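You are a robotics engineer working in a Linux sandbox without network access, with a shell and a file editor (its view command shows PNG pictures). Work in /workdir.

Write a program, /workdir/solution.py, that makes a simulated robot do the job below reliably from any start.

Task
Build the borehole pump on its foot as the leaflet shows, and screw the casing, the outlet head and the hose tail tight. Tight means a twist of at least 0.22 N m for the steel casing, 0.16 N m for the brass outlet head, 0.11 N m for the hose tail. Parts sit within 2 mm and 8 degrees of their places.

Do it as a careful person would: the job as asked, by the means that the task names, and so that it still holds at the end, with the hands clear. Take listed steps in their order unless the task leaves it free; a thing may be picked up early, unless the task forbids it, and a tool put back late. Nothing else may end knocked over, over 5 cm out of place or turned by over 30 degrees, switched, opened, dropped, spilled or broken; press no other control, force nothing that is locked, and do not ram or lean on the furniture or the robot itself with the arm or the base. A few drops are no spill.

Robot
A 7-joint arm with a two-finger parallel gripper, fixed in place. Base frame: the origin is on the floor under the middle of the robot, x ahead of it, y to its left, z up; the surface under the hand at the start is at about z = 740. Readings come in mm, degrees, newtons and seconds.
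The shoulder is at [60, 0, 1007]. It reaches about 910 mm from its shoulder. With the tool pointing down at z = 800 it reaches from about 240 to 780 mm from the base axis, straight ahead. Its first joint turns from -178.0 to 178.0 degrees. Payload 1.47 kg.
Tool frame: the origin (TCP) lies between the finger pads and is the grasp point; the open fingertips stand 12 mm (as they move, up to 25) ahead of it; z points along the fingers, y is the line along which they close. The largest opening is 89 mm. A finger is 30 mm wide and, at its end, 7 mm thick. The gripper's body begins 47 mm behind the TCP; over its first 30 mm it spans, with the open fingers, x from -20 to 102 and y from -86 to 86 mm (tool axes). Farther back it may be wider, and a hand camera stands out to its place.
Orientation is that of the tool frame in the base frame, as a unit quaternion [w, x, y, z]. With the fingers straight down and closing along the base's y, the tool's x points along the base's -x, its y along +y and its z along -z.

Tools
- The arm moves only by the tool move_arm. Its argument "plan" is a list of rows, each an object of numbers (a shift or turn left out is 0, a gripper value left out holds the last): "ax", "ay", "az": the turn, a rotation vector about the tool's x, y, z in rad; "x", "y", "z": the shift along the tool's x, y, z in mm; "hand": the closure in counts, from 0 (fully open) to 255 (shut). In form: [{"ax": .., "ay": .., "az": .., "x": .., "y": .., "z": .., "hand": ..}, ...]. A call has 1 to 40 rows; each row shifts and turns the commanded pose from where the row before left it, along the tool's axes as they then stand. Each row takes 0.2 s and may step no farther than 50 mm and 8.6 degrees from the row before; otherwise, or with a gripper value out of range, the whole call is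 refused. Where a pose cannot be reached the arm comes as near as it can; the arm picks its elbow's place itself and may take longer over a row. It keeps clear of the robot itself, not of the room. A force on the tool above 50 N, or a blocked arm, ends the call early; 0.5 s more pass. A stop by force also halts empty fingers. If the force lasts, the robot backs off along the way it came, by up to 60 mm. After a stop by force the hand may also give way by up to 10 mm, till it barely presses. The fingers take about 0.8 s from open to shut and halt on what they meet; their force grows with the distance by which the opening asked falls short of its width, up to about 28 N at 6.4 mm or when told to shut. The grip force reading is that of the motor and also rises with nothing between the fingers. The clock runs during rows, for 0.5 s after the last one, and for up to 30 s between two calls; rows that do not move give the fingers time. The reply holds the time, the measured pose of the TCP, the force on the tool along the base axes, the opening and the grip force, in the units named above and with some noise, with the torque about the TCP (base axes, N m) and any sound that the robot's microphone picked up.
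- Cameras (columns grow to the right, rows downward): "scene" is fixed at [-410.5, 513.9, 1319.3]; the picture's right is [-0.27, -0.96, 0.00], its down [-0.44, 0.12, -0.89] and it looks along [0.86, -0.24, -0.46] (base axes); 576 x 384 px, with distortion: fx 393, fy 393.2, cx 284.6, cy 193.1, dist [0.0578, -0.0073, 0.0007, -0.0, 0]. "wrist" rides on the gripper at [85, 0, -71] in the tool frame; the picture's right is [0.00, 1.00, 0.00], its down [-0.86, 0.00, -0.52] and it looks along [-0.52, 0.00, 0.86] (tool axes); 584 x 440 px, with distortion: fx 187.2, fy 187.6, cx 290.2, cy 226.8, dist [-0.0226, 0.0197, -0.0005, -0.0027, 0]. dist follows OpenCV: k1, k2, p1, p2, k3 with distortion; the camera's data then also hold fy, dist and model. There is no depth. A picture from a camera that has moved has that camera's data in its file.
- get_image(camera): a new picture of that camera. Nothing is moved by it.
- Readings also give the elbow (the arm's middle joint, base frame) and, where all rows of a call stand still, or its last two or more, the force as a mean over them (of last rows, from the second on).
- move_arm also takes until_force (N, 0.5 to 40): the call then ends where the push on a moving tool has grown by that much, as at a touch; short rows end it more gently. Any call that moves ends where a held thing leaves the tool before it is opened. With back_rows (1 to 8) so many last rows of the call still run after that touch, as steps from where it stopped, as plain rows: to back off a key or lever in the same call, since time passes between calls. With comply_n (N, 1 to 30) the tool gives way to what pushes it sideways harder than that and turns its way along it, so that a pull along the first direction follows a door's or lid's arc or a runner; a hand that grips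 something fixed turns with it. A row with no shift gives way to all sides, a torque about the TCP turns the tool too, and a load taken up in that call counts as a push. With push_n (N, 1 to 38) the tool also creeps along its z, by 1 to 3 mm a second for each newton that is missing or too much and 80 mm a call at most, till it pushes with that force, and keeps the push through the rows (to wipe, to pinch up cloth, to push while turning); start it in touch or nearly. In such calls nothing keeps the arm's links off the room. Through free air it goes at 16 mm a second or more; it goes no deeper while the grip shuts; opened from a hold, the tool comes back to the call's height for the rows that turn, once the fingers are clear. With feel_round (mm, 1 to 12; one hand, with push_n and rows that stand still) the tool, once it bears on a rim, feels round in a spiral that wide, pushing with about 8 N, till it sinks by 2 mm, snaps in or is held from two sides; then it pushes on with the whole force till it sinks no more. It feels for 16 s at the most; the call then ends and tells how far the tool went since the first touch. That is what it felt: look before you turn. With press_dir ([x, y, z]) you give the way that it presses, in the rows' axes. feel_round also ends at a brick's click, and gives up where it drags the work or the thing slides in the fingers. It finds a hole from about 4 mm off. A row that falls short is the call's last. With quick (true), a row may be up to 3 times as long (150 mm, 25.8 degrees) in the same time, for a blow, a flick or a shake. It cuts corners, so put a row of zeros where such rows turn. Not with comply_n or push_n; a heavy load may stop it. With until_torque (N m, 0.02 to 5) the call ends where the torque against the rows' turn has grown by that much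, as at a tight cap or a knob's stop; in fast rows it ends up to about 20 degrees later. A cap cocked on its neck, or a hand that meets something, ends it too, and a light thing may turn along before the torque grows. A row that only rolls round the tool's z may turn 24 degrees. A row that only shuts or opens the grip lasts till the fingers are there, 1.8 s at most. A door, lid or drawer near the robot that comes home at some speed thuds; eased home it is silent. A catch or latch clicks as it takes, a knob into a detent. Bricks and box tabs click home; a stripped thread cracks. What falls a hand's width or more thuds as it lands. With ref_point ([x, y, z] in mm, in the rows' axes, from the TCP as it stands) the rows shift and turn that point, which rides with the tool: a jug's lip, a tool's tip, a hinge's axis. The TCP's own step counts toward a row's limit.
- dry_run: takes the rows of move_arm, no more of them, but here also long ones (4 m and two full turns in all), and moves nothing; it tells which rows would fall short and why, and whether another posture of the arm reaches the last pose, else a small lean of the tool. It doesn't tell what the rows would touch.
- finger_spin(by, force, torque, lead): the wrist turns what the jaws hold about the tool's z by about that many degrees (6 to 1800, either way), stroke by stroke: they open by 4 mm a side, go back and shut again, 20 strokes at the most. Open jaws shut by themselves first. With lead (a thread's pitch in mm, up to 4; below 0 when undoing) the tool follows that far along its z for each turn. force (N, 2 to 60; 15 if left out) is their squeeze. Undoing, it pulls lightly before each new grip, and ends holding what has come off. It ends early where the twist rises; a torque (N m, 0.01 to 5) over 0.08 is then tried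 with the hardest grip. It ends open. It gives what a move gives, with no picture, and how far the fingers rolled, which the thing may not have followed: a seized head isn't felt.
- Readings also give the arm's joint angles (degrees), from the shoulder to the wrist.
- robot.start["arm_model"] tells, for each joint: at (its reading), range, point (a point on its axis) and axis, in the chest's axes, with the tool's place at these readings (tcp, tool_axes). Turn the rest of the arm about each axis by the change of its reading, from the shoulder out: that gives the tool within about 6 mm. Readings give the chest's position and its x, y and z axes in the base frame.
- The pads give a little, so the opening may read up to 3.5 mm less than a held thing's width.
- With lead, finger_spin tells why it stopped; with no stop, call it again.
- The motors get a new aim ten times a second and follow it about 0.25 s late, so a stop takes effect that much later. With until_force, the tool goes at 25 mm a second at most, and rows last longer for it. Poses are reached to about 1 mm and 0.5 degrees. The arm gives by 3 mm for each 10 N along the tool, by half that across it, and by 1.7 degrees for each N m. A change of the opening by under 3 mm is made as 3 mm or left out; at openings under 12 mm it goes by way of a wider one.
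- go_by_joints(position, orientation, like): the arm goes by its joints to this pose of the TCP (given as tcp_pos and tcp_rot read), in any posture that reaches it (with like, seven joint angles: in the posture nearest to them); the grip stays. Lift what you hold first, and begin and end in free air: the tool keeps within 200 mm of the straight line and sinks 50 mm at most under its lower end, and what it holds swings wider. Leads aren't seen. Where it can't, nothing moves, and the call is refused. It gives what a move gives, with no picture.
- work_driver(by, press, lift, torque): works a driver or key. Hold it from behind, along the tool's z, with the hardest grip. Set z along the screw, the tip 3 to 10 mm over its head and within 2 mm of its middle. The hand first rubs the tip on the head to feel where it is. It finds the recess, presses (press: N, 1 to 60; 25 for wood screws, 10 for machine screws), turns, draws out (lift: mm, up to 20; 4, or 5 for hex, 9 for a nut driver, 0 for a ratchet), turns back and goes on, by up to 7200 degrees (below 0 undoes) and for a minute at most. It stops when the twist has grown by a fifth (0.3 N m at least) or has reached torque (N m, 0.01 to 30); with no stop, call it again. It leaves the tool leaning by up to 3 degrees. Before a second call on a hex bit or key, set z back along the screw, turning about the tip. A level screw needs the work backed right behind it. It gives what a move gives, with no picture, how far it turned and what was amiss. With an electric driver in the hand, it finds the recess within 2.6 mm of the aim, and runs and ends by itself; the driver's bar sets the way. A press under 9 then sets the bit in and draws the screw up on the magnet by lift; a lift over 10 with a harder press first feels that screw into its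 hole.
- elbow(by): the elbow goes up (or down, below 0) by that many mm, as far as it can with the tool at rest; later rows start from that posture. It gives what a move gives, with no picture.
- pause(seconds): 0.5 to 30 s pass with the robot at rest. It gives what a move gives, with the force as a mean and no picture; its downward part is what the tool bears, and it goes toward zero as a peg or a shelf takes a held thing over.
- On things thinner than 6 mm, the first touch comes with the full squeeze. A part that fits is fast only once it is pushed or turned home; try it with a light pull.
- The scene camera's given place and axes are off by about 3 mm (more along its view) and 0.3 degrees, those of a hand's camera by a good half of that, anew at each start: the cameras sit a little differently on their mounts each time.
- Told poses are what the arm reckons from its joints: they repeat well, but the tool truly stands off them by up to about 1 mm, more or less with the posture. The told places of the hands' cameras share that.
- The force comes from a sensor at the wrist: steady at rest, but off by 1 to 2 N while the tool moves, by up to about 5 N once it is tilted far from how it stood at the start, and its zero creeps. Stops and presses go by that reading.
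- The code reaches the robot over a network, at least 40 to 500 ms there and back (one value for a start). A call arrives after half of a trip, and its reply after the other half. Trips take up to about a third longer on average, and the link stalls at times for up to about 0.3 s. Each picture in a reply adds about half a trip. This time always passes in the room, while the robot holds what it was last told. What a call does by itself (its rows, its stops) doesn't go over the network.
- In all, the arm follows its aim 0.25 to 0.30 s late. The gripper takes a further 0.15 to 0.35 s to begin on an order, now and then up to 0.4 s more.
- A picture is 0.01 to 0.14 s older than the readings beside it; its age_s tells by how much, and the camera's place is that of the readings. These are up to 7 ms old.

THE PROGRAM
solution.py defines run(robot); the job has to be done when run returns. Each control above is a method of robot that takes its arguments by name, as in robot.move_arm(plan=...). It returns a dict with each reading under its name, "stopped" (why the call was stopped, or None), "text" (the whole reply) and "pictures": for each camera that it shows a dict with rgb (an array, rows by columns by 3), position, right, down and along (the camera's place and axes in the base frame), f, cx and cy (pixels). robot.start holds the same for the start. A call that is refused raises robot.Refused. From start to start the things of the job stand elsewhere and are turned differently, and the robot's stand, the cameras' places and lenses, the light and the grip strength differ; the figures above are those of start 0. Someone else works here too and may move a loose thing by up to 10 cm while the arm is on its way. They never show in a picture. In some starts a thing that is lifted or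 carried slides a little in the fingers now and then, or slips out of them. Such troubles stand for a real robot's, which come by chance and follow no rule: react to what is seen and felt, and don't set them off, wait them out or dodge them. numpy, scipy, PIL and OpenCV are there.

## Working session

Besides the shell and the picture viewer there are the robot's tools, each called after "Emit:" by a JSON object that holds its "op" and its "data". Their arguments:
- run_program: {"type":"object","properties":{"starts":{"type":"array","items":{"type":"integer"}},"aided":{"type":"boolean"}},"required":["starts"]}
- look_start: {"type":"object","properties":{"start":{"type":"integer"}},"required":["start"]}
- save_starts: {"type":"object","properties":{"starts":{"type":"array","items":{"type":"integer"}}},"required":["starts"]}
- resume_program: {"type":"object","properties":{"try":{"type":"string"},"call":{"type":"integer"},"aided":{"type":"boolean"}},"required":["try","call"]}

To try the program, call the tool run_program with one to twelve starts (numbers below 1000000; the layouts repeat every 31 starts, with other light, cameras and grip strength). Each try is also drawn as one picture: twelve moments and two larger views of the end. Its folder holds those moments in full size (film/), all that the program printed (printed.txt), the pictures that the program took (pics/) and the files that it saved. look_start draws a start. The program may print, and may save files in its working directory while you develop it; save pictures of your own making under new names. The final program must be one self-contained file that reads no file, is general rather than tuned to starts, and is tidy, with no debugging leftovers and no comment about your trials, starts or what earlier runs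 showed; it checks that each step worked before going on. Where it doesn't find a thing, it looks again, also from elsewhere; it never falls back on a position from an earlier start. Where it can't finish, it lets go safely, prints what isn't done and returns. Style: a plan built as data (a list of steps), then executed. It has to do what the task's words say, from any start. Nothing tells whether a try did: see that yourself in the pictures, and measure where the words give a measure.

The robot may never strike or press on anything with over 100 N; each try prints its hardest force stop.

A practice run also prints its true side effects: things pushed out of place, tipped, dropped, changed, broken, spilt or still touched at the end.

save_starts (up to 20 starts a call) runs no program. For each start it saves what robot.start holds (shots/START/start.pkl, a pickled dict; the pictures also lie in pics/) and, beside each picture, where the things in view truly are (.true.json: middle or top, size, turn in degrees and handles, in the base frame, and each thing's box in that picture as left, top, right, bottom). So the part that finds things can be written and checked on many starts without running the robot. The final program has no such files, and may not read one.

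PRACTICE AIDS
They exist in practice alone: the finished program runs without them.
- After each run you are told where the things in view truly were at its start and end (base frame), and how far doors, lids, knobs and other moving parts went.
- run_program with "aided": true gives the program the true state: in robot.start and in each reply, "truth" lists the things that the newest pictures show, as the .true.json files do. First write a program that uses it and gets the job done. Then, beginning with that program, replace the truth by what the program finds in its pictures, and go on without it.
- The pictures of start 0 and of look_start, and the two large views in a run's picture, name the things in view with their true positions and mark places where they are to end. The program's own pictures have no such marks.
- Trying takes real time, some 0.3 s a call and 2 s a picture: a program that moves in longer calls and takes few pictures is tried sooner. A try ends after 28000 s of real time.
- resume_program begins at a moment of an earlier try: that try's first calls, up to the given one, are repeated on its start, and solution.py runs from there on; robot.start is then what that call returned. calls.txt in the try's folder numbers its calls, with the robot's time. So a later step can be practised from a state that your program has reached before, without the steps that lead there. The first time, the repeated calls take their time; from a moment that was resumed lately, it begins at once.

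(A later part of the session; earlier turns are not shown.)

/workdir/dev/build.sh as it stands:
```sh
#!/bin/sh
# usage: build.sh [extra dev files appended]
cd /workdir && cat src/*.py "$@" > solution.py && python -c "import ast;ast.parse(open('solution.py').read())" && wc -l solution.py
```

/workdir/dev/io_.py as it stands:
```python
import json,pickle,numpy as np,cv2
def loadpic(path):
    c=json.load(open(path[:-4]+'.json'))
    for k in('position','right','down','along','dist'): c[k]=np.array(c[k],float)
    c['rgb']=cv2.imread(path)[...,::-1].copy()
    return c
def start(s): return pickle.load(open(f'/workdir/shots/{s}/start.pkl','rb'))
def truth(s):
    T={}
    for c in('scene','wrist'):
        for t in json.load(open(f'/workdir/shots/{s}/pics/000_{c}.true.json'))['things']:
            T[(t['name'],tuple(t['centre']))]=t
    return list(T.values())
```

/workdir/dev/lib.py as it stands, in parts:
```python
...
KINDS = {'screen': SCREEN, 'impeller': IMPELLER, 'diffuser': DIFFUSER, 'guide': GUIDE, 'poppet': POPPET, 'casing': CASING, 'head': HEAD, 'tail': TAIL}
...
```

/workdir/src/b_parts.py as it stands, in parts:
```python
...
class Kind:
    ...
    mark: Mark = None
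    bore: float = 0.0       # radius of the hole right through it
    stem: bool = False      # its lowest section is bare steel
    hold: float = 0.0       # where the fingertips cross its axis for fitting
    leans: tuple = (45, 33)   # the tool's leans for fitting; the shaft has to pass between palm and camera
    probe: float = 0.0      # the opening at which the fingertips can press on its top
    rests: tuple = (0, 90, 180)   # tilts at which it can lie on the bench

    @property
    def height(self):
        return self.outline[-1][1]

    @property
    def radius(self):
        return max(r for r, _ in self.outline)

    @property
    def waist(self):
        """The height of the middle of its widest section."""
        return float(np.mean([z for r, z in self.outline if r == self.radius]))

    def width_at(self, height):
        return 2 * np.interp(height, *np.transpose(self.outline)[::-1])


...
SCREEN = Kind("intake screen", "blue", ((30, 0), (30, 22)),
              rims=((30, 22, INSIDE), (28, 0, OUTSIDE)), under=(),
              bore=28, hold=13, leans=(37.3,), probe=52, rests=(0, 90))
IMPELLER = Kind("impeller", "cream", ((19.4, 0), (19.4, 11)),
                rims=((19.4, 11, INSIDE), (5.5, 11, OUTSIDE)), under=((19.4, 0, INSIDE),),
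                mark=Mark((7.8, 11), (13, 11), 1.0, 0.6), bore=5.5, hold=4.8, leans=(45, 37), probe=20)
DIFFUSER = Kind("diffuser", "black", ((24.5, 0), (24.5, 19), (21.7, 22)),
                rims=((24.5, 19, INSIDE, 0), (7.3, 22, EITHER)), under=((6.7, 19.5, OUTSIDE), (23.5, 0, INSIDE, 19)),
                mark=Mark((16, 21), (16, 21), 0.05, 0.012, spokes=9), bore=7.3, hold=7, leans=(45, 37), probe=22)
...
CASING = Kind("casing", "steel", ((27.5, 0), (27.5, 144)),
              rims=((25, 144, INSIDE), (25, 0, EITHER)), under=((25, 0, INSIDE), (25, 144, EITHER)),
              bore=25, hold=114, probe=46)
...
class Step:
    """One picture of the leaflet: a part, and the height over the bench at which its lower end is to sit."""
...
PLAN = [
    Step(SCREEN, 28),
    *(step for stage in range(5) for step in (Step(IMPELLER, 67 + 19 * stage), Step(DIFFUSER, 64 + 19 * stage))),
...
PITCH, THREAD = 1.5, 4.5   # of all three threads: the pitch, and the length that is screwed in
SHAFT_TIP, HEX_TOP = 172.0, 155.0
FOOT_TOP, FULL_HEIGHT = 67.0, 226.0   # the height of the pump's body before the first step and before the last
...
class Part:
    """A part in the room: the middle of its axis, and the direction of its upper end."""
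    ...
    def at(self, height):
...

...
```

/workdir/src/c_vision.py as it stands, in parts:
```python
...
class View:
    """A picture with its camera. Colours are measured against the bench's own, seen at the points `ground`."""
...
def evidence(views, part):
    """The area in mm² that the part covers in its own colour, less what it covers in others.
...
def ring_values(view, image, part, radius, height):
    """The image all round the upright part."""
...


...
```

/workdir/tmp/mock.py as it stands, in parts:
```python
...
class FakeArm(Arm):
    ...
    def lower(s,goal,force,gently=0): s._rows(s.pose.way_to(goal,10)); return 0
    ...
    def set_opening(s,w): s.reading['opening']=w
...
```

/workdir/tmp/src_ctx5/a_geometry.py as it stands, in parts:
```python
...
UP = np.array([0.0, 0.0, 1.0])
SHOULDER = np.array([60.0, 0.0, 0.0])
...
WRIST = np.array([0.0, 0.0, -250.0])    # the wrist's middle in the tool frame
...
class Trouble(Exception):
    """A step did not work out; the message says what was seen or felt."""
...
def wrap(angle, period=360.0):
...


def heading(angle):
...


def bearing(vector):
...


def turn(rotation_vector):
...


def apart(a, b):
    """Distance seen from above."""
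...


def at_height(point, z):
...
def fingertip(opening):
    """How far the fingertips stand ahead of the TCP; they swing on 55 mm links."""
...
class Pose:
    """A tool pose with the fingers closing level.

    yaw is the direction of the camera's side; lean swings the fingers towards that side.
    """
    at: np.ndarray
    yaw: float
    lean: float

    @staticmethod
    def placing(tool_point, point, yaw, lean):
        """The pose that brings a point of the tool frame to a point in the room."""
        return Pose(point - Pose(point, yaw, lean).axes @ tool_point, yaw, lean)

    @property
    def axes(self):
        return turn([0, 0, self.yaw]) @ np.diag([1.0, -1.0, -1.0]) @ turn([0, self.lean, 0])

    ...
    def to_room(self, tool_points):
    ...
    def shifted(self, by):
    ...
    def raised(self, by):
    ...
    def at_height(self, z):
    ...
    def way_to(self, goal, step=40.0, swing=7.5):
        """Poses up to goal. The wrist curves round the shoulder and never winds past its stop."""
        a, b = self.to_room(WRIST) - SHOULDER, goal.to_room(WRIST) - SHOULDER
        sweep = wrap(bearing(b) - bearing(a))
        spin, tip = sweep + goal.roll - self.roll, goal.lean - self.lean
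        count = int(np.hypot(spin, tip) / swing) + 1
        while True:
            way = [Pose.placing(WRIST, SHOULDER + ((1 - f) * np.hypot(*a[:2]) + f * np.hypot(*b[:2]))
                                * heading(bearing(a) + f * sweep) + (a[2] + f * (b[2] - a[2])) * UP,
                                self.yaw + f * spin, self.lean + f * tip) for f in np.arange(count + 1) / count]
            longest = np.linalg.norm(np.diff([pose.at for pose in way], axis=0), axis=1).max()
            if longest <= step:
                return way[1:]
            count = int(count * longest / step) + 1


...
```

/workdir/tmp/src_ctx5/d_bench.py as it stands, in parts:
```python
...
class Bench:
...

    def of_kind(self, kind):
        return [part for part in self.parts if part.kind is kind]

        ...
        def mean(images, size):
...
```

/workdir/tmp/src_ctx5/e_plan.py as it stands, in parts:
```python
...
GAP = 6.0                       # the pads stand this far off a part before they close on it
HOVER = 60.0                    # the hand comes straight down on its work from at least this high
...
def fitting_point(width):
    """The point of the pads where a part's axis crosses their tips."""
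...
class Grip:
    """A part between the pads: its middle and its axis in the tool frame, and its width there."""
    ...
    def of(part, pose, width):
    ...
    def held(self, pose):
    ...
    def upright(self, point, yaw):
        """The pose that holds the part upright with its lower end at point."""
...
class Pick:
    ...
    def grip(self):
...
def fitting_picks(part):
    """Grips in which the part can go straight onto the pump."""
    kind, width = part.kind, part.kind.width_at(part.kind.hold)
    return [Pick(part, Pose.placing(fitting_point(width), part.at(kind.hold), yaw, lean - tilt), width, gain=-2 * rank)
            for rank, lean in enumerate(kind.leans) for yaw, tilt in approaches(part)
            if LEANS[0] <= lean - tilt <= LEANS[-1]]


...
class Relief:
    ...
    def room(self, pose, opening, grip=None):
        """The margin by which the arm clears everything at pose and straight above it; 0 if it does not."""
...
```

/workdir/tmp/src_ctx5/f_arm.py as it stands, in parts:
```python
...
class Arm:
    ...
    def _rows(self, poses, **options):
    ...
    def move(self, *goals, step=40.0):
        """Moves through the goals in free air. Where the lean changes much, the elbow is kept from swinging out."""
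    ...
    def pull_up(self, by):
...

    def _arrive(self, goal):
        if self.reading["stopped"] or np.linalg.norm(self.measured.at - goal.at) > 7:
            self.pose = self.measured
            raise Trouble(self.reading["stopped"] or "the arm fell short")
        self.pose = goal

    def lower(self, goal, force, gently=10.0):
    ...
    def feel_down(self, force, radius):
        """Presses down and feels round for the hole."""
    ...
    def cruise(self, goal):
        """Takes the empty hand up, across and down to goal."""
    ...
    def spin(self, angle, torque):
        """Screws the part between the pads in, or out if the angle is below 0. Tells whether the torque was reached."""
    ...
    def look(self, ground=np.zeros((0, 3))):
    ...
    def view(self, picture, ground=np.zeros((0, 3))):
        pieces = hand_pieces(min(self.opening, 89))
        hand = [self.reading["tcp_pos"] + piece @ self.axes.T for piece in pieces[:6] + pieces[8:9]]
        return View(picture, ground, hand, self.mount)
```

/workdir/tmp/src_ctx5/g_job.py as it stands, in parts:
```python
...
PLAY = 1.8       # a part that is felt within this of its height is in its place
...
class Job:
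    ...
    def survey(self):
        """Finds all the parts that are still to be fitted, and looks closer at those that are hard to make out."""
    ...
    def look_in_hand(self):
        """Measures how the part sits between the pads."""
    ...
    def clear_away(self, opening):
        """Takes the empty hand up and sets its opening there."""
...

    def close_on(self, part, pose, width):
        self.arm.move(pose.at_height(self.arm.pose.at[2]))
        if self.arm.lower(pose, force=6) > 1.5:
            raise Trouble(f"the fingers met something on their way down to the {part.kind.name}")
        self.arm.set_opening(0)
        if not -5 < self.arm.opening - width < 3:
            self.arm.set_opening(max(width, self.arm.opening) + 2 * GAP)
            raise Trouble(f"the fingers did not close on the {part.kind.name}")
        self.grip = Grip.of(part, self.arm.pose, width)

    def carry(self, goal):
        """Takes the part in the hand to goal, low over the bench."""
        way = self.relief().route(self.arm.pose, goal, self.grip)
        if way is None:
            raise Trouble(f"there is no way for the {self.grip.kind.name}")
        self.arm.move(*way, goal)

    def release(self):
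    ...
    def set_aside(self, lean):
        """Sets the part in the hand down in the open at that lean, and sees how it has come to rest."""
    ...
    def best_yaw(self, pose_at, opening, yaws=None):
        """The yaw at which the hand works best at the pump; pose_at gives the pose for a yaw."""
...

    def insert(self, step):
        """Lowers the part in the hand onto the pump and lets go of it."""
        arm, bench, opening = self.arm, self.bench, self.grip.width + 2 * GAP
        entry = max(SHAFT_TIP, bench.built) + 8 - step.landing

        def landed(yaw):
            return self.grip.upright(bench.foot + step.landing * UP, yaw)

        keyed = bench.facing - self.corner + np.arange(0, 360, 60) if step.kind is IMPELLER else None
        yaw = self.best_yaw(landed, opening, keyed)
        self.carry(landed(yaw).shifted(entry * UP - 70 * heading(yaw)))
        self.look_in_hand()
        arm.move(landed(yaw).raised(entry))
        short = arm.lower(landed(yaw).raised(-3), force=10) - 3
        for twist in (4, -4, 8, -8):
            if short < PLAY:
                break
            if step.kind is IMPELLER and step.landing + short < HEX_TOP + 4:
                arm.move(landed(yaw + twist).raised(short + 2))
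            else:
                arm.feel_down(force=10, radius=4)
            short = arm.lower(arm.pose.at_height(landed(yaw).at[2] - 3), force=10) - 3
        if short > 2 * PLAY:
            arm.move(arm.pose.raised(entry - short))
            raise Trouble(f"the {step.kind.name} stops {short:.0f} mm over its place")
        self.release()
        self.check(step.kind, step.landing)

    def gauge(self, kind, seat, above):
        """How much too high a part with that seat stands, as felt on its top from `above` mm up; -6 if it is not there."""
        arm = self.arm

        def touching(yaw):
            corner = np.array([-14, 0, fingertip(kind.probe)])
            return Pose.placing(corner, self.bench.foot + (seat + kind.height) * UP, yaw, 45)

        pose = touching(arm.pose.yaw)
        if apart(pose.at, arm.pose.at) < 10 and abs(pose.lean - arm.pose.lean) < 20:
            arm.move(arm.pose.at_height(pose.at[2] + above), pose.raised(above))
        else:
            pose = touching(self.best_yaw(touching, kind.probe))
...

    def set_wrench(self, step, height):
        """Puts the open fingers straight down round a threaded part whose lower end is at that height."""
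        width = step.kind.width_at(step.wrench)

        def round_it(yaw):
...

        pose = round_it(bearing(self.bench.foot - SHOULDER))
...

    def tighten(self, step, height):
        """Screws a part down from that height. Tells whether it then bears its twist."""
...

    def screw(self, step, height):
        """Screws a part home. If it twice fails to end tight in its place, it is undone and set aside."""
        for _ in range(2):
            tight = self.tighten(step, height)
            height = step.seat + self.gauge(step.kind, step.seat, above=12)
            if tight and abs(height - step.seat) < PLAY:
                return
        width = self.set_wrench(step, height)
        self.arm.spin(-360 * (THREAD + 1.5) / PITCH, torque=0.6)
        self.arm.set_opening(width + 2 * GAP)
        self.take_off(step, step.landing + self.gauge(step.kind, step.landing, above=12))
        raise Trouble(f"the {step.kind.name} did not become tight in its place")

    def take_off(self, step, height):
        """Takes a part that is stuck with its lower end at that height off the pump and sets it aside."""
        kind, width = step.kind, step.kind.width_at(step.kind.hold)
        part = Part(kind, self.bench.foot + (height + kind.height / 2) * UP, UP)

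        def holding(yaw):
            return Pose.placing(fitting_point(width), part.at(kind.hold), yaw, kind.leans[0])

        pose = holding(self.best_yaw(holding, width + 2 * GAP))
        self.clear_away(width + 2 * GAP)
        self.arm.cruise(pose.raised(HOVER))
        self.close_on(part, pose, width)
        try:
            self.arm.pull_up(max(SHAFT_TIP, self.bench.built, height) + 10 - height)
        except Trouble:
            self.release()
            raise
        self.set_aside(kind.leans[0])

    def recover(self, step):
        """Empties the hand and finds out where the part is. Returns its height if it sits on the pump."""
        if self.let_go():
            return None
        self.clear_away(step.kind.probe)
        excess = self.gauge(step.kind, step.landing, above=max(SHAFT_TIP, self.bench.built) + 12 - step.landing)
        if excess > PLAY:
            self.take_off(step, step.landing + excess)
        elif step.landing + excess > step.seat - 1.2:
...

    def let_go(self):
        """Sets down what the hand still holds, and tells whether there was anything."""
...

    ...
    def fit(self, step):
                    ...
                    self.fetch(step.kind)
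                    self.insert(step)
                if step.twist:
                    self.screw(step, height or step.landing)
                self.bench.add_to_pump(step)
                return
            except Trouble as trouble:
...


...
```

```bash
cd /workdir; grep -h "gauge(intake" runs/03*/log.txt runs/029*/log.txt | cut -c1-80 | tr '\n' ';'; echo; grep -h "gauge(diffuser, 45" runs/03*/log.txt | cut -c1-80 | tr '\n' ';'; echo; awk '$1>=84 && $1<=104' runs/036_start90/log.txt | cut -c1-200; ls shots/0 shots/0/pics; cat shots/0/pics/*wrist.true.json | head -c 1500
```

```text
117   gauge(intake screen, 28) -> 1.68 ;115   gauge(intake screen, 28) -> 1.88 ;124   gauge(intake screen, 28) -> 0.78 ;130   gauge(intake screen, 28) -> -0.12 ;98   gauge(intake screen, 28) -> 0.98 ;129   gauge(intake screen, 28) -> 1.08 ;99   gauge(intake screen, 28) -> 0.98 ;99   gauge(intake screen, 28) -> 1.58 ;101   gauge(intake screen, 28) -> 0.88 ;
73   gauge(diffuser, 45.00) -> 0.85 ;85   gauge(diffuser, 45.00) -> 0.85 ;72   gauge(diffuser, 45.00) -> 1.25 ;98   gauge(diffuser, 45.00) -> 1.15 ;98   gauge(diffuser, 45.00) -> 1.25 ;114   gauge(diffuser, 45.00) -> 1.45 ;78   gauge(diffuser, 45.00) -> 2.35 ;78   gauge(diffuser, 45.00) -> 1.15 ;79   gauge(diffuser, 45.00) -> 0.85 ;80   gauge(diffuser, 45.00) -> 0.75 ;79   gauge(diffuser, 45.00) -> 1.65 ;80   gauge(diffuser, 45.00) -> 0.55 ;
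85   rims screen[ 706.1 -111.5  751. ] t0/0 moved [-0.1 -0.3  0.1] share 0.94 tilt 0.0
87   lower(P[ 706.6 -108.   776.3] y-100 l37.3 r-103) -> 0.25 d[ 0.6 -0.3  0.3] F[-0.2, 0.0, 0.0]
88   close_on(screen[ 706.  -111.8  751.1] t0/0, P[ 706.6 -108.   776.3] y-100 l37.3 r-103, 60.00) -> None o59.7 G[-12.2   0.   22.4] l37.3 j[  3  57  -2  66 -36  69 119]
88 > carry (P[595.8 -39.2 956.2] y-71 l37.3 r-83)
90   rims screen[597.4 -42.7 932.3] t0/109 moved [-0.2 -0.7 -2. ] share 0.90 tilt 0.5
90   look_in_hand() -> None G[-12.9   0.4  24.4] l36.9 j[  5   9   3 113 -45  58 104] [('e screen', [598.0, -44.0, 931.0], 43.0, 0)]
92   lower(P[ 618.8 -104.9  803.2] y-71 l36.9 r-75) -> 23.46 d[0.7 0.2 0. ] F[-0.3, 0.1, -0.4]
93   feel_down() -> None d[0. 0. 0.] F[0.6, 13.6, 6.5]
94   lower(P[ 618.6 -106.7  803.2] y-74 l36.9 r-78) -> -2.04 d[0. 0. 0.] F[-0.1, 0.5, -0.1]
98   lower(P[ 618.3 -103.4  810.2] y-74 l45.0 r-82) -> 6.88 d[-0.9 -1.   0. ] F[-1.0, 0.0, 0.6]
101   gauge(intake screen, 28) -> 0.88 
101 > fit (impeller@67)
101   choose(impeller) -> impeller[503.1  80.7 745.5] t0/0 P[496.   86.6 769.6] y-40 l45.0 r-73 >None 
shots/0:
pics
start.pkl

shots/0/pics:
000_scene.json
000_scene.png
000_scene.true.json
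000_wrist.json
000_wrist.png
000_wrist.true.json
{"time_s": 0.0, "things": [{"name": "blue intake screen", "centre": [378.0, 616.0, 751.0], "size": [60.0, 59.0, 22.0], "yaw": -134.0, "tilt": 0, "foot_top_z": [740.0, 762.0], "box": [377, 171, 403, 194]}, {"name": "cream impeller", "centre": [202.0, 484.0, 746.0], "size": [38.0, 39.0, 11.0], "yaw": 101.0, "tilt": 0, "foot_top_z": [740.0, 751.0], "box": [345, 101, 363, 120]}, {"name": "black diffuser", "centre": [575.0, 221.0, 751.0], "size": [49.0, 49.0, 22.0], "yaw": -35.0, "tilt": 0, "foot_top_z": [740.0, 762.0], "box": [250, 232, 265, 247]}, {"name": "cream impeller", "centre": [284.0, 210.0, 746.0], "size": [38.0, 39.0, 11.0], "yaw": 122.0, "tilt": 0, "foot_top_z": [740.0, 751.0], "box": [235, 138, 251, 155]}, {"name": "black diffuser", "centre": [462.0, 57.0, 751.0], "size": [49.0, 49.0, 22.0], "yaw": -15.0, "tilt": 0, "foot_top_z": [740.0, 762.0], "box": [191, 201, 210, 218]}, {"name": "cream impeller", "centre": [136.0, 435.0, 746.0], "size": [38.0, 39.0, 11.0], "yaw": -141.0, "tilt": 0, "foot_top_z": [740.0, 751.0], "box": [328, 63, 347, 86]}, {"name": "black diffuser", "centre": [369.0, 134.0, 751.0], "size": [49.0, 49.0, 22.0], "yaw": 161.0, "tilt": 0, "foot_top_z": [740.0, 762.0], "box": [210, 170, 230, 190]}, {"name": "cream impeller", "centre": [323.0, 298.0, 746.0], "size": [38.0, 39.0, 11.0], "yaw": 22.0, "tilt": 0, "foot_top_z": [740.0, 751.0], "box": [271, 155, 285, 170]}, {"name": "black diffuser", "centre": [539.0, 123.0, 751.0], "size": [49.0, 49.0, 22.0],
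```

```bash
cd /workdir; cat > dev/sub.py <<'E'
def sub(f,a,b,n=1):
    f='/workdir/src/'+[x for x in __import__('os').listdir('/workdir/src') if x.startswith(f)][0]
    s=open(f).read(); assert s.count(a)>=1,(f,a); assert n==0 or s.count(a)==n,(f,a,s.count(a)); open(f,'w').write(s.replace(a,b))
E
python - <<'E'
exec(open('dev/sub.py').read())
# drums
sub('b','''    def width_at(self, height):''','''    @property
    def drum(self):
        """Whether its outline is the same either way up."""
        return all(r > self.radius - 3 for r, _ in self.outline)

    def width_at(self, height):''')
sub('b','Step(SCREEN, 28)','Step(SCREEN, 29)')
sub('d','''        if (not found.on_end or part.kind is CASING) and turned.axis @ part.axis > 0.5 \\
                and evidence(views, turned) > 0.93 * evidence(views, found):
            found = turned   # its ends look alike, so it is taken to point as it did before
''','''        if part.kind.drum and (not found.on_end or part.kind is CASING) and turned.axis @ part.axis > 0.5:
            found = turned   # its ends look alike, so it is taken to point as it did before
''')
sub('e','''    """Grips in which the part can go straight onto the pump."""
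    kind, width = part.kind, part.kind.width_at(part.kind.hold)
''','''    """Grips in which the part can go straight onto the pump. A drum only shows which way up it is when on end."""
    kind, width = part.kind, part.kind.width_at(part.kind.hold)
    if kind.drum and not part.on_end:
        return []
''')
# full measured orientation
sub('a','''    """A tool pose with the fingers closing level.

    yaw is the direction of the camera's side; lean swings the fingers towards that side.
    """
    at: np.ndarray
    yaw: float
    lean: float
''','''    """A tool pose.

    yaw is the direction of the camera's side, and lean swings the fingers towards that side.
    In all planned poses bank is 0, so that the fingers close level.
    """
    at: np.ndarray
    yaw: float
    lean: float
    bank: float = 0.0
''')
sub('a','''        return turn([0, 0, self.yaw]) @ np.diag([1.0, -1.0, -1.0]) @ turn([0, self.lean, 0])''',
'''        return turn([0, 0, self.yaw]) @ turn([0, -self.lean, 0]) @ turn([self.bank + 180, 0, 0])''')
sub('f','''    @property
    def axes(self):
        return Rotation.from_quat(np.roll(self.reading["tcp_rot"], -1)).as_matrix()

    @property
    def measured(self):
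        axes = self.axes
        yaw = bearing(axes[:, 1]) + 90
        lean = np.degrees(np.arctan2(axes[:, 2] @ heading(yaw), -axes[2, 2]))
        return Pose(np.array(self.reading["tcp_pos"]), yaw, float(lean))
''','''    @property
    def measured(self):
        yaw, pitch, roll = Rotation.from_quat(np.roll(self.reading["tcp_rot"], -1)).as_euler("ZYX", degrees=True)
        return Pose(np.array(self.reading["tcp_pos"]), yaw, -pitch, wrap(roll - 180))
''')
sub('f','''        hand = [self.reading["tcp_pos"] + piece @ self.axes.T for piece in pieces[:6] + pieces[8:9]]
        return View(picture, ground, hand, self.mount)''','''        return View(picture, ground, [self.measured.to_room(piece) for piece in pieces[:6] + pieces[8:9]], self.mount)''')
sub('f','''    def _arrive(self, goal):
        if self.reading["stopped"] or''','''    def _arrive(self, goal):
        """Checks that the tool is at goal, and takes out a small error."""
        if not self.reading["stopped"] and 4 < np.linalg.norm(self.measured.at - goal.at) < 20:
            self.pose = self.measured
            self._rows(self.pose.way_to(goal))
        if self.reading["stopped"] or''')
E
python - <<'E'
exec(open('/workdir/dev/lib.py').read())
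for y,l in ((30,45),(-170,-33),(100,0)):
    p=Pose(np.zeros(3),y,l); old=turn([0,0,y])@np.diag([1.,-1,-1])@turn([0,l,0]); print(np.abs(p.axes-old).max())
    q=Pose(np.zeros(3),y,l,1.5); a,b,c=Rotation.from_matrix(q.axes).as_euler('ZYX',degrees=True); print(a,-b,wrap(c-180))
print([(k.name,k.drum) for k in KINDS.values()])
E
```

```text
1.1102230246251565e-16
29.999999999999993 44.999999999999986 1.5
1.249000902703301e-16
-170.0 -33.00000000000001 1.5
1.2246467991473532e-16
99.99999999999999 -0.0 1.5
[('intake screen', True), ('impeller', True), ('diffuser', True), ('shaft guide', True), ('poppet', False), ('casing', True), ('outlet head', False), ('hose tail', False)]
```

```bash
cd /workdir; python - <<'E'
exec(open('dev/sub.py').read())
sub('a','''    def placing(tool_point, point, yaw, lean):
        """The pose that brings a point of the tool frame to a point in the room."""
        return Pose(point - Pose(point, yaw, lean).axes @ tool_point, yaw, lean)''','''    def placing(tool_point, point, *angles):
        """The pose that brings a point of the tool frame to a point in the room."""
        return Pose(point - Pose(point, *angles).axes @ tool_point, *angles)''')
sub('a','''        spin, tip = sweep + goal.roll - self.roll, goal.lean - self.lean
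        count = int(np.hypot(spin, tip) / swing) + 1
        while True:
            way = [Pose.placing(WRIST, SHOULDER + ((1 - f) * np.hypot(*a[:2]) + f * np.hypot(*b[:2]))
                                * heading(bearing(a) + f * sweep) + (a[2] + f * (b[2] - a[2])) * UP,
                                self.yaw + f * spin, self.lean + f * tip) for f in np.arange(count + 1) / count]
''','''        first = np.array([np.hypot(*a[:2]), bearing(a), a[2], self.yaw, self.lean, self.bank])
        last = np.array([np.hypot(*b[:2]), bearing(a) + sweep, b[2],
                         self.yaw + sweep + goal.roll - self.roll, goal.lean, goal.bank])
        count = int(np.linalg.norm((last - first)[3:]) / swing) + 1
        while True:
            way = [Pose.placing(WRIST, SHOULDER + out * heading(towards) + z * UP, *angles)
                   for out, towards, z, *angles in np.linspace(first, last, count + 1)]
''')
s=open('src/g_job.py').read()
a=s.index('    def close_on('); b=s.index('    def carry(')
s=s[:a]+'''    def close_on(self, part, pose, width, tolerance=3.5):
        arm, opening = self.arm, self.arm.opening
        arm.move(pose.at_height(arm.pose.at[2]))
        if arm.lower(pose, force=6) > 1.5:
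            raise Trouble(f"the fingers met something on their way down to the {part.kind.name}")
        arm.set_opening(0)
        if arm.opening < 3 or abs(arm.opening - width) > tolerance:
            arm.set_opening(opening)
            raise Trouble(f"the fingers did not close on the {part.kind.name}")
        self.grip = Grip.of(part, arm.pose, arm.opening)

'''+s[b:]
a=s.index('    def insert('); b=s.index('    def set_wrench(')
s=s[:a]+'''    def insert(self, step):
        """Lowers the part in the hand onto the pump and lets go of it."""
        arm, bench, opening = self.arm, self.bench, self.grip.width + 2 * GAP
        entry = max(SHAFT_TIP, bench.built) + 8 - step.landing

        def landed(yaw):
            return self.grip.upright(bench.foot + step.landing * UP, yaw)

        def sink():
            """How far over its landing the part stops, and how far beside the pump's axis."""
            short = arm.lower(arm.pose.at_height(landed(yaw).at[2] - 3), force=10) - 3
            return short, apart(self.grip.held(arm.pose).centre, bench.foot)

        keyed = bench.facing - self.corner + np.arange(0, 360, 60) if step.kind is IMPELLER else None
        yaw = self.best_yaw(landed, opening, keyed)
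        self.carry(landed(yaw).shifted(entry * UP - 70 * heading(yaw)))
        self.look_in_hand()
        arm.move(landed(yaw).raised(entry))
        short, aside = sink()
        for twist in (4, -4, 8, -8):
            if short < PLAY or aside > 4:
                break
            if step.kind is IMPELLER and step.landing + short < HEX_TOP + 4:
                arm.move(landed(yaw + twist).raised(short + 2))
            else:
                arm.feel_down(force=10, radius=4)
            short, aside = sink()
        if short > (2 * PLAY if aside < 2 else PLAY):
            arm.pull_up(entry - short)
            raise Trouble(f"the {step.kind.name} stops {short:.0f} mm over its place")
        self.release()

    def gauge(self, step, above=12.0):
        """The height of the step's part on the pump, as felt on its top; None if it is not there."""
        arm, kind = self.arm, step.kind

        def touching(yaw):
            corner = np.array([-14, 0, fingertip(kind.probe)])
            return Pose.placing(corner, self.bench.foot + (step.seat + kind.height + self.zero) * UP, yaw, 45)

        pose, above = touching(arm.pose.yaw), above + step.landing - step.seat
        if apart(pose.at, arm.pose.at) < 10 and abs(pose.lean - arm.pose.lean) < 20:
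            arm.move(arm.pose.at_height(pose.at[2] + above), pose.raised(above))
        else:
            pose = touching(self.best_yaw(touching, kind.probe))
            arm.cruise(pose.raised(above))
        arm.set_opening(kind.probe)
        excess = arm.lower(pose.raised(-6), force=4, gently=above + 6) - 6
        arm.move(arm.pose.raised(8))
        if kind is SCREEN and excess < PLAY:   # its top is flush with the foot's shoulder, so it has to be seen too
            arm.set_opening(89)
            view, screen = arm.look(self.bench.ground), self.bench.on_pump(kind, step.seat)
            if ring_values(view, view.likeness["blue"], screen, 29, 21).mean() < 0.25:
                return None
        return step.seat + excess if excess > -4 else None

    def feel_foot(self):
        """Touches the bare foot, whose top is shaped like a diffuser's. Later touches are measured from this one."""
        foot = Step(DIFFUSER, FOOT_TOP - DIFFUSER.height)
        height = self.gauge(foot)
        if height is not None and height < foot.seat + 4:
            self.zero = height - foot.seat

    def check(self, step):
        """The height of the step's part, which has to be felt between its landing and its seat."""
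        height = self.gauge(step)
        if height is None:
            raise Trouble(f"the {step.kind.name} is not on the pump")
        if not step.seat - PLAY < height < step.landing + PLAY:
            raise Trouble(f"the {step.kind.name} is felt {height - step.seat:+.1f} mm from its place")
        return height

'''+s[b:]
a=s.index('    def screw('); b=s.index('    def let_go(')
s=s[:a]+'''    def screw(self, step, height):
        """Screws a part home. If it twice fails to end tight in its place, it is undone and set aside."""
        for _ in range(2):
            tight, height = self.tighten(step, height), self.gauge(step)
            if height is None:
                raise Trouble(f"the {step.kind.name} is not on the pump")
            if tight and abs(height - step.seat) < PLAY:
                return
        width = self.set_wrench(step, height)
        self.arm.spin(-360 * (THREAD + 1.5) / PITCH, torque=0.6)
        self.arm.set_opening(width + 2 * GAP)
        self.take_off(step.kind, self.gauge(step) or step.landing)
        raise Trouble(f"the {step.kind.name} did not become tight in its place")

    def take_off(self, kind, height):
        """Takes a part that is stuck with its lower end at about that height off the pump and sets it aside."""
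        part, width = self.bench.on_pump(kind, height), kind.width_at(kind.hold)
        opening = min(2 * kind.radius + 4 * GAP, 89)

        def holding(yaw):
            return Pose.placing(fitting_point(width), part.at(kind.hold), yaw, kind.leans[0])

        pose = holding(self.best_yaw(holding, opening))
        self.clear_away(opening)
        self.arm.cruise(pose.raised(HOVER))
        self.close_on(part, pose, width, tolerance=opening)
        try:
            self.arm.pull_up(max(SHAFT_TIP, self.bench.built, height) + 10 - height)
        except Trouble:
            self.release()
            raise
        self.set_aside(kind.leans[0])

    def recover(self, step):
        """Empties the hand and finds out where the part is. Returns its height if it sits on the pump."""
        if self.let_go():
            return None
        self.clear_away(step.kind.probe)
        height = self.gauge(step, above=max(SHAFT_TIP, self.bench.built) + 12 - step.landing)
        if height is None:
            self.survey()
        elif step.seat - PLAY < height < step.landing + PLAY:
            return height
        else:
            self.take_off(step.kind, height)
        return None

'''+s[b:]
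s=s.replace('''                    self.insert(step)
                if step.twist:
                    self.screw(step, height or step.landing)
''','''                    self.insert(step)
                    height = self.check(step)
                if step.twist:
                    self.screw(step, height)
''')
open('src/g_job.py','w').write(s)
sub('d','''    def of_kind(self, kind):''','''    def on_pump(self, kind, height):
        """A part upright on the pump's axis with its lower end at that height."""
        return Part(kind, self.foot + (height + kind.height / 2) * UP, UP)

    def of_kind(self, kind):''')
E
grep -n "self.check\|gauge(" src/*.py; cat tmp/mock.sh; sed -n 1,200p tmp/mock.py | head -120
```

```text
src/g_job.py:256:    def gauge(self, step, above=12.0):
src/g_job.py:283:        height = self.gauge(foot)
src/g_job.py:289:        height = self.gauge(step)
src/g_job.py:323:            tight, height = self.tighten(step, height), self.gauge(step)
src/g_job.py:331:        self.take_off(step.kind, self.gauge(step) or step.landing)
src/g_job.py:358:        height = self.gauge(step, above=max(SHAFT_TIP, self.bench.built) + 12 - step.landing)
src/g_job.py:394:                    height = self.check(step)
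export OMP_NUM_THREADS=1 OPENBLAS_NUM_THREADS=1
python tmp/mock.py $(seq 0 2 30) > tmp/m0.txt 2>&1 & python tmp/mock.py $(seq 1 2 29) > tmp/m1.txt 2>&1; wait; cat tmp/m0.txt tmp/m1.txt | cut -c1-420
# kinematic dry test of the planning on all layouts (truth in place of vision)
_n=__name__; __name__='x'; exec(open('tmp/v2.py').read()); __name__=_n
B=json.load(open('dev/bench.json'))
class FakeArm(Arm):
    def __init__(s,st):
        s.reading=dict(st); s.kinematics=Kinematics(st); s.pose=Arm.measured.fget(s); s.job=None; s.log=[]; s.bad=0
    measured=property(lambda s:s.pose)
    def _rows(s,poses,**o):
        for p in poses:
            if s.kinematics.link_points(p,SLACK) is None:
                s.bad+=1
                if s.kinematics.solve(p) is None: s.log.append('UNREACH')
        s.pose=poses[-1]; s.reading['stopped']=None
    def lower(s,goal,force,gently=0): s._rows(s.pose.way_to(goal,10)); return 0
    def jump(s,g):
        if s.kinematics.solve(g) is None: s.log.append('JUMP')
        s.pose=g
    def set_opening(s,w): s.reading['opening']=w
class FakeJob(Job):
    def __init__(s,n):
        real=(sorted(glob.glob(f'runs/0[2-9]?_start{n}/bench*.pkl'))+[''])[0][5:].split('/')[0]
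        s.arm=FakeArm(start(n)); s.todo=list(PLAN); s.grip=None; b=s.bench=Bench(B[str(n)][0],B[str(n)][1])
        for t in truth(n):
            k=kind_of(t)
            if k and not any(apart(p.centre,t['centre'])<3 and p.kind is k for p in b.parts):
                b.parts.append(Part(k,np.array(t['centre'],float),turn(t['tilt']*heading(t['yaw']))@UP))
        r=load_bench('028_start18'); b.top=r.top; b.fixed=r.fixed; s.tried=[]
        for p in b.parts: b.fixed[np.linalg.norm(b.point(GRID)-at_height(p.centre,TABLE),axis=2)<p.kind.radius+3]=0
        if real: s.bench=load_bench(real)
    def take(s,pick):
        s.clear_away(pick.opening); s.arm.cruise(pick.pose.raised(HOVER)); s.arm.lower(pick.pose,5)
        r=s.relief([p for p in s.bench.parts if p is not pick.part]).room(pick.pose,pick.opening)
        if pick.lean_after is not None or r<4: s.arm.log.append('%s%s room %d roll %.0f lean %.0f>%s'%(pick.part.kind.name.split()[-1][:4],'!'*(pick.gap<GAP),r,pick.pose.roll,pick.pose.lean,pick.lean_after))
        s.grip=Grip.of(pick.part,pick.pose,pick.width); s.bench.parts.remove(pick.part); return True
    def examine(s,part):
        s.bench.parts.remove(part); rest=min(part.kind.rests,key=lambda r:abs(r-part.tilt)); s.bench.parts.append(Part.resting(part.kind,part.centre,rest,bearing(part.axis)))
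    def carry(s,goal):
        Job.carry(s,goal)
    def insert(s,step):
        b=s.bench; entry=max(SHAFT_TIP,b.built)+8-step.landing; L=lambda y:s.grip.upright(b.foot+step.landing*UP,y)
        y=s.best_yaw(L,s.grip.width+12); s.carry(L(y).shifted(entry*UP-70*heading(y)))
        if step.kind is IMPELLER: y=s.best_yaw(L,s.grip.width+12,y+np.random.uniform(-30,30)+np.array([0,-60,60]))
        s.arm.move(L(y).raised(entry),L(y)); s.release(); s.gauge(step.kind,step.landing,12)
    def gauge(s,kind,seat,above): return Job.gauge(s,DIFFUSER if kind is SCREEN else kind,seat,above)
    def screw(s,step,h): s.set_wrench(step,h); s.gauge(step.kind,step.seat,12)
ATTEMPTS=1
if __name__!="__main__": sys.argv=["",]; range31=[]
else: range31=range(31)
for n in (map(int,sys.argv[1:]) if sys.argv[1:] else range31):
    j=FakeJob(n); t=time.time(); n0=len(j.bench.parts)
    for st in PLAN:
        if not j.bench.of_kind(st.kind): continue
        bad=j.arm.bad
        try: j.fit(st)
        except Trouble as e: j.grip=None; j.arm.log.append('FAIL '+st.kind.name)
        if j.arm.bad>bad: j.arm.log.append('uneasy %s %d'%(st.kind.name,j.arm.bad-bad))
    print(n,n0,'%.0fs'%(time.time()-t),'; '.join(dict.fromkeys(j.arm.log)),flush=True)
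```

```bash
cd /workdir; python - <<'E'
s=open('tmp/mock.py').read()
s=s.replace("s.release(); s.gauge(step.kind,step.landing,12)","s.release()")
s=s.replace("    def gauge(s,kind,seat,above): return Job.gauge(s,DIFFUSER if kind is SCREEN else kind,seat,above)","    def gauge(s,step,above=12): Job.gauge(s,replace(step,kind=DIFFUSER) if step.kind is SCREEN else step,above); return step.seat")
s=s.replace("s.gauge(step.kind,step.seat,12)","s.gauge(step)").replace("s.tried=[]","s.tried=[]; s.zero=0")
open('tmp/mock.py','w').write(s)
E
time python tmp/mock.py 0 15; dev/build.sh dev/trace.py
```

```text
0 16 16s 
15 16 19s impe room 14 roll 0 lean 0>0.0
1755 solution.py
real	0m35.715s
user	0m33.385s
sys	0m1.177s
```

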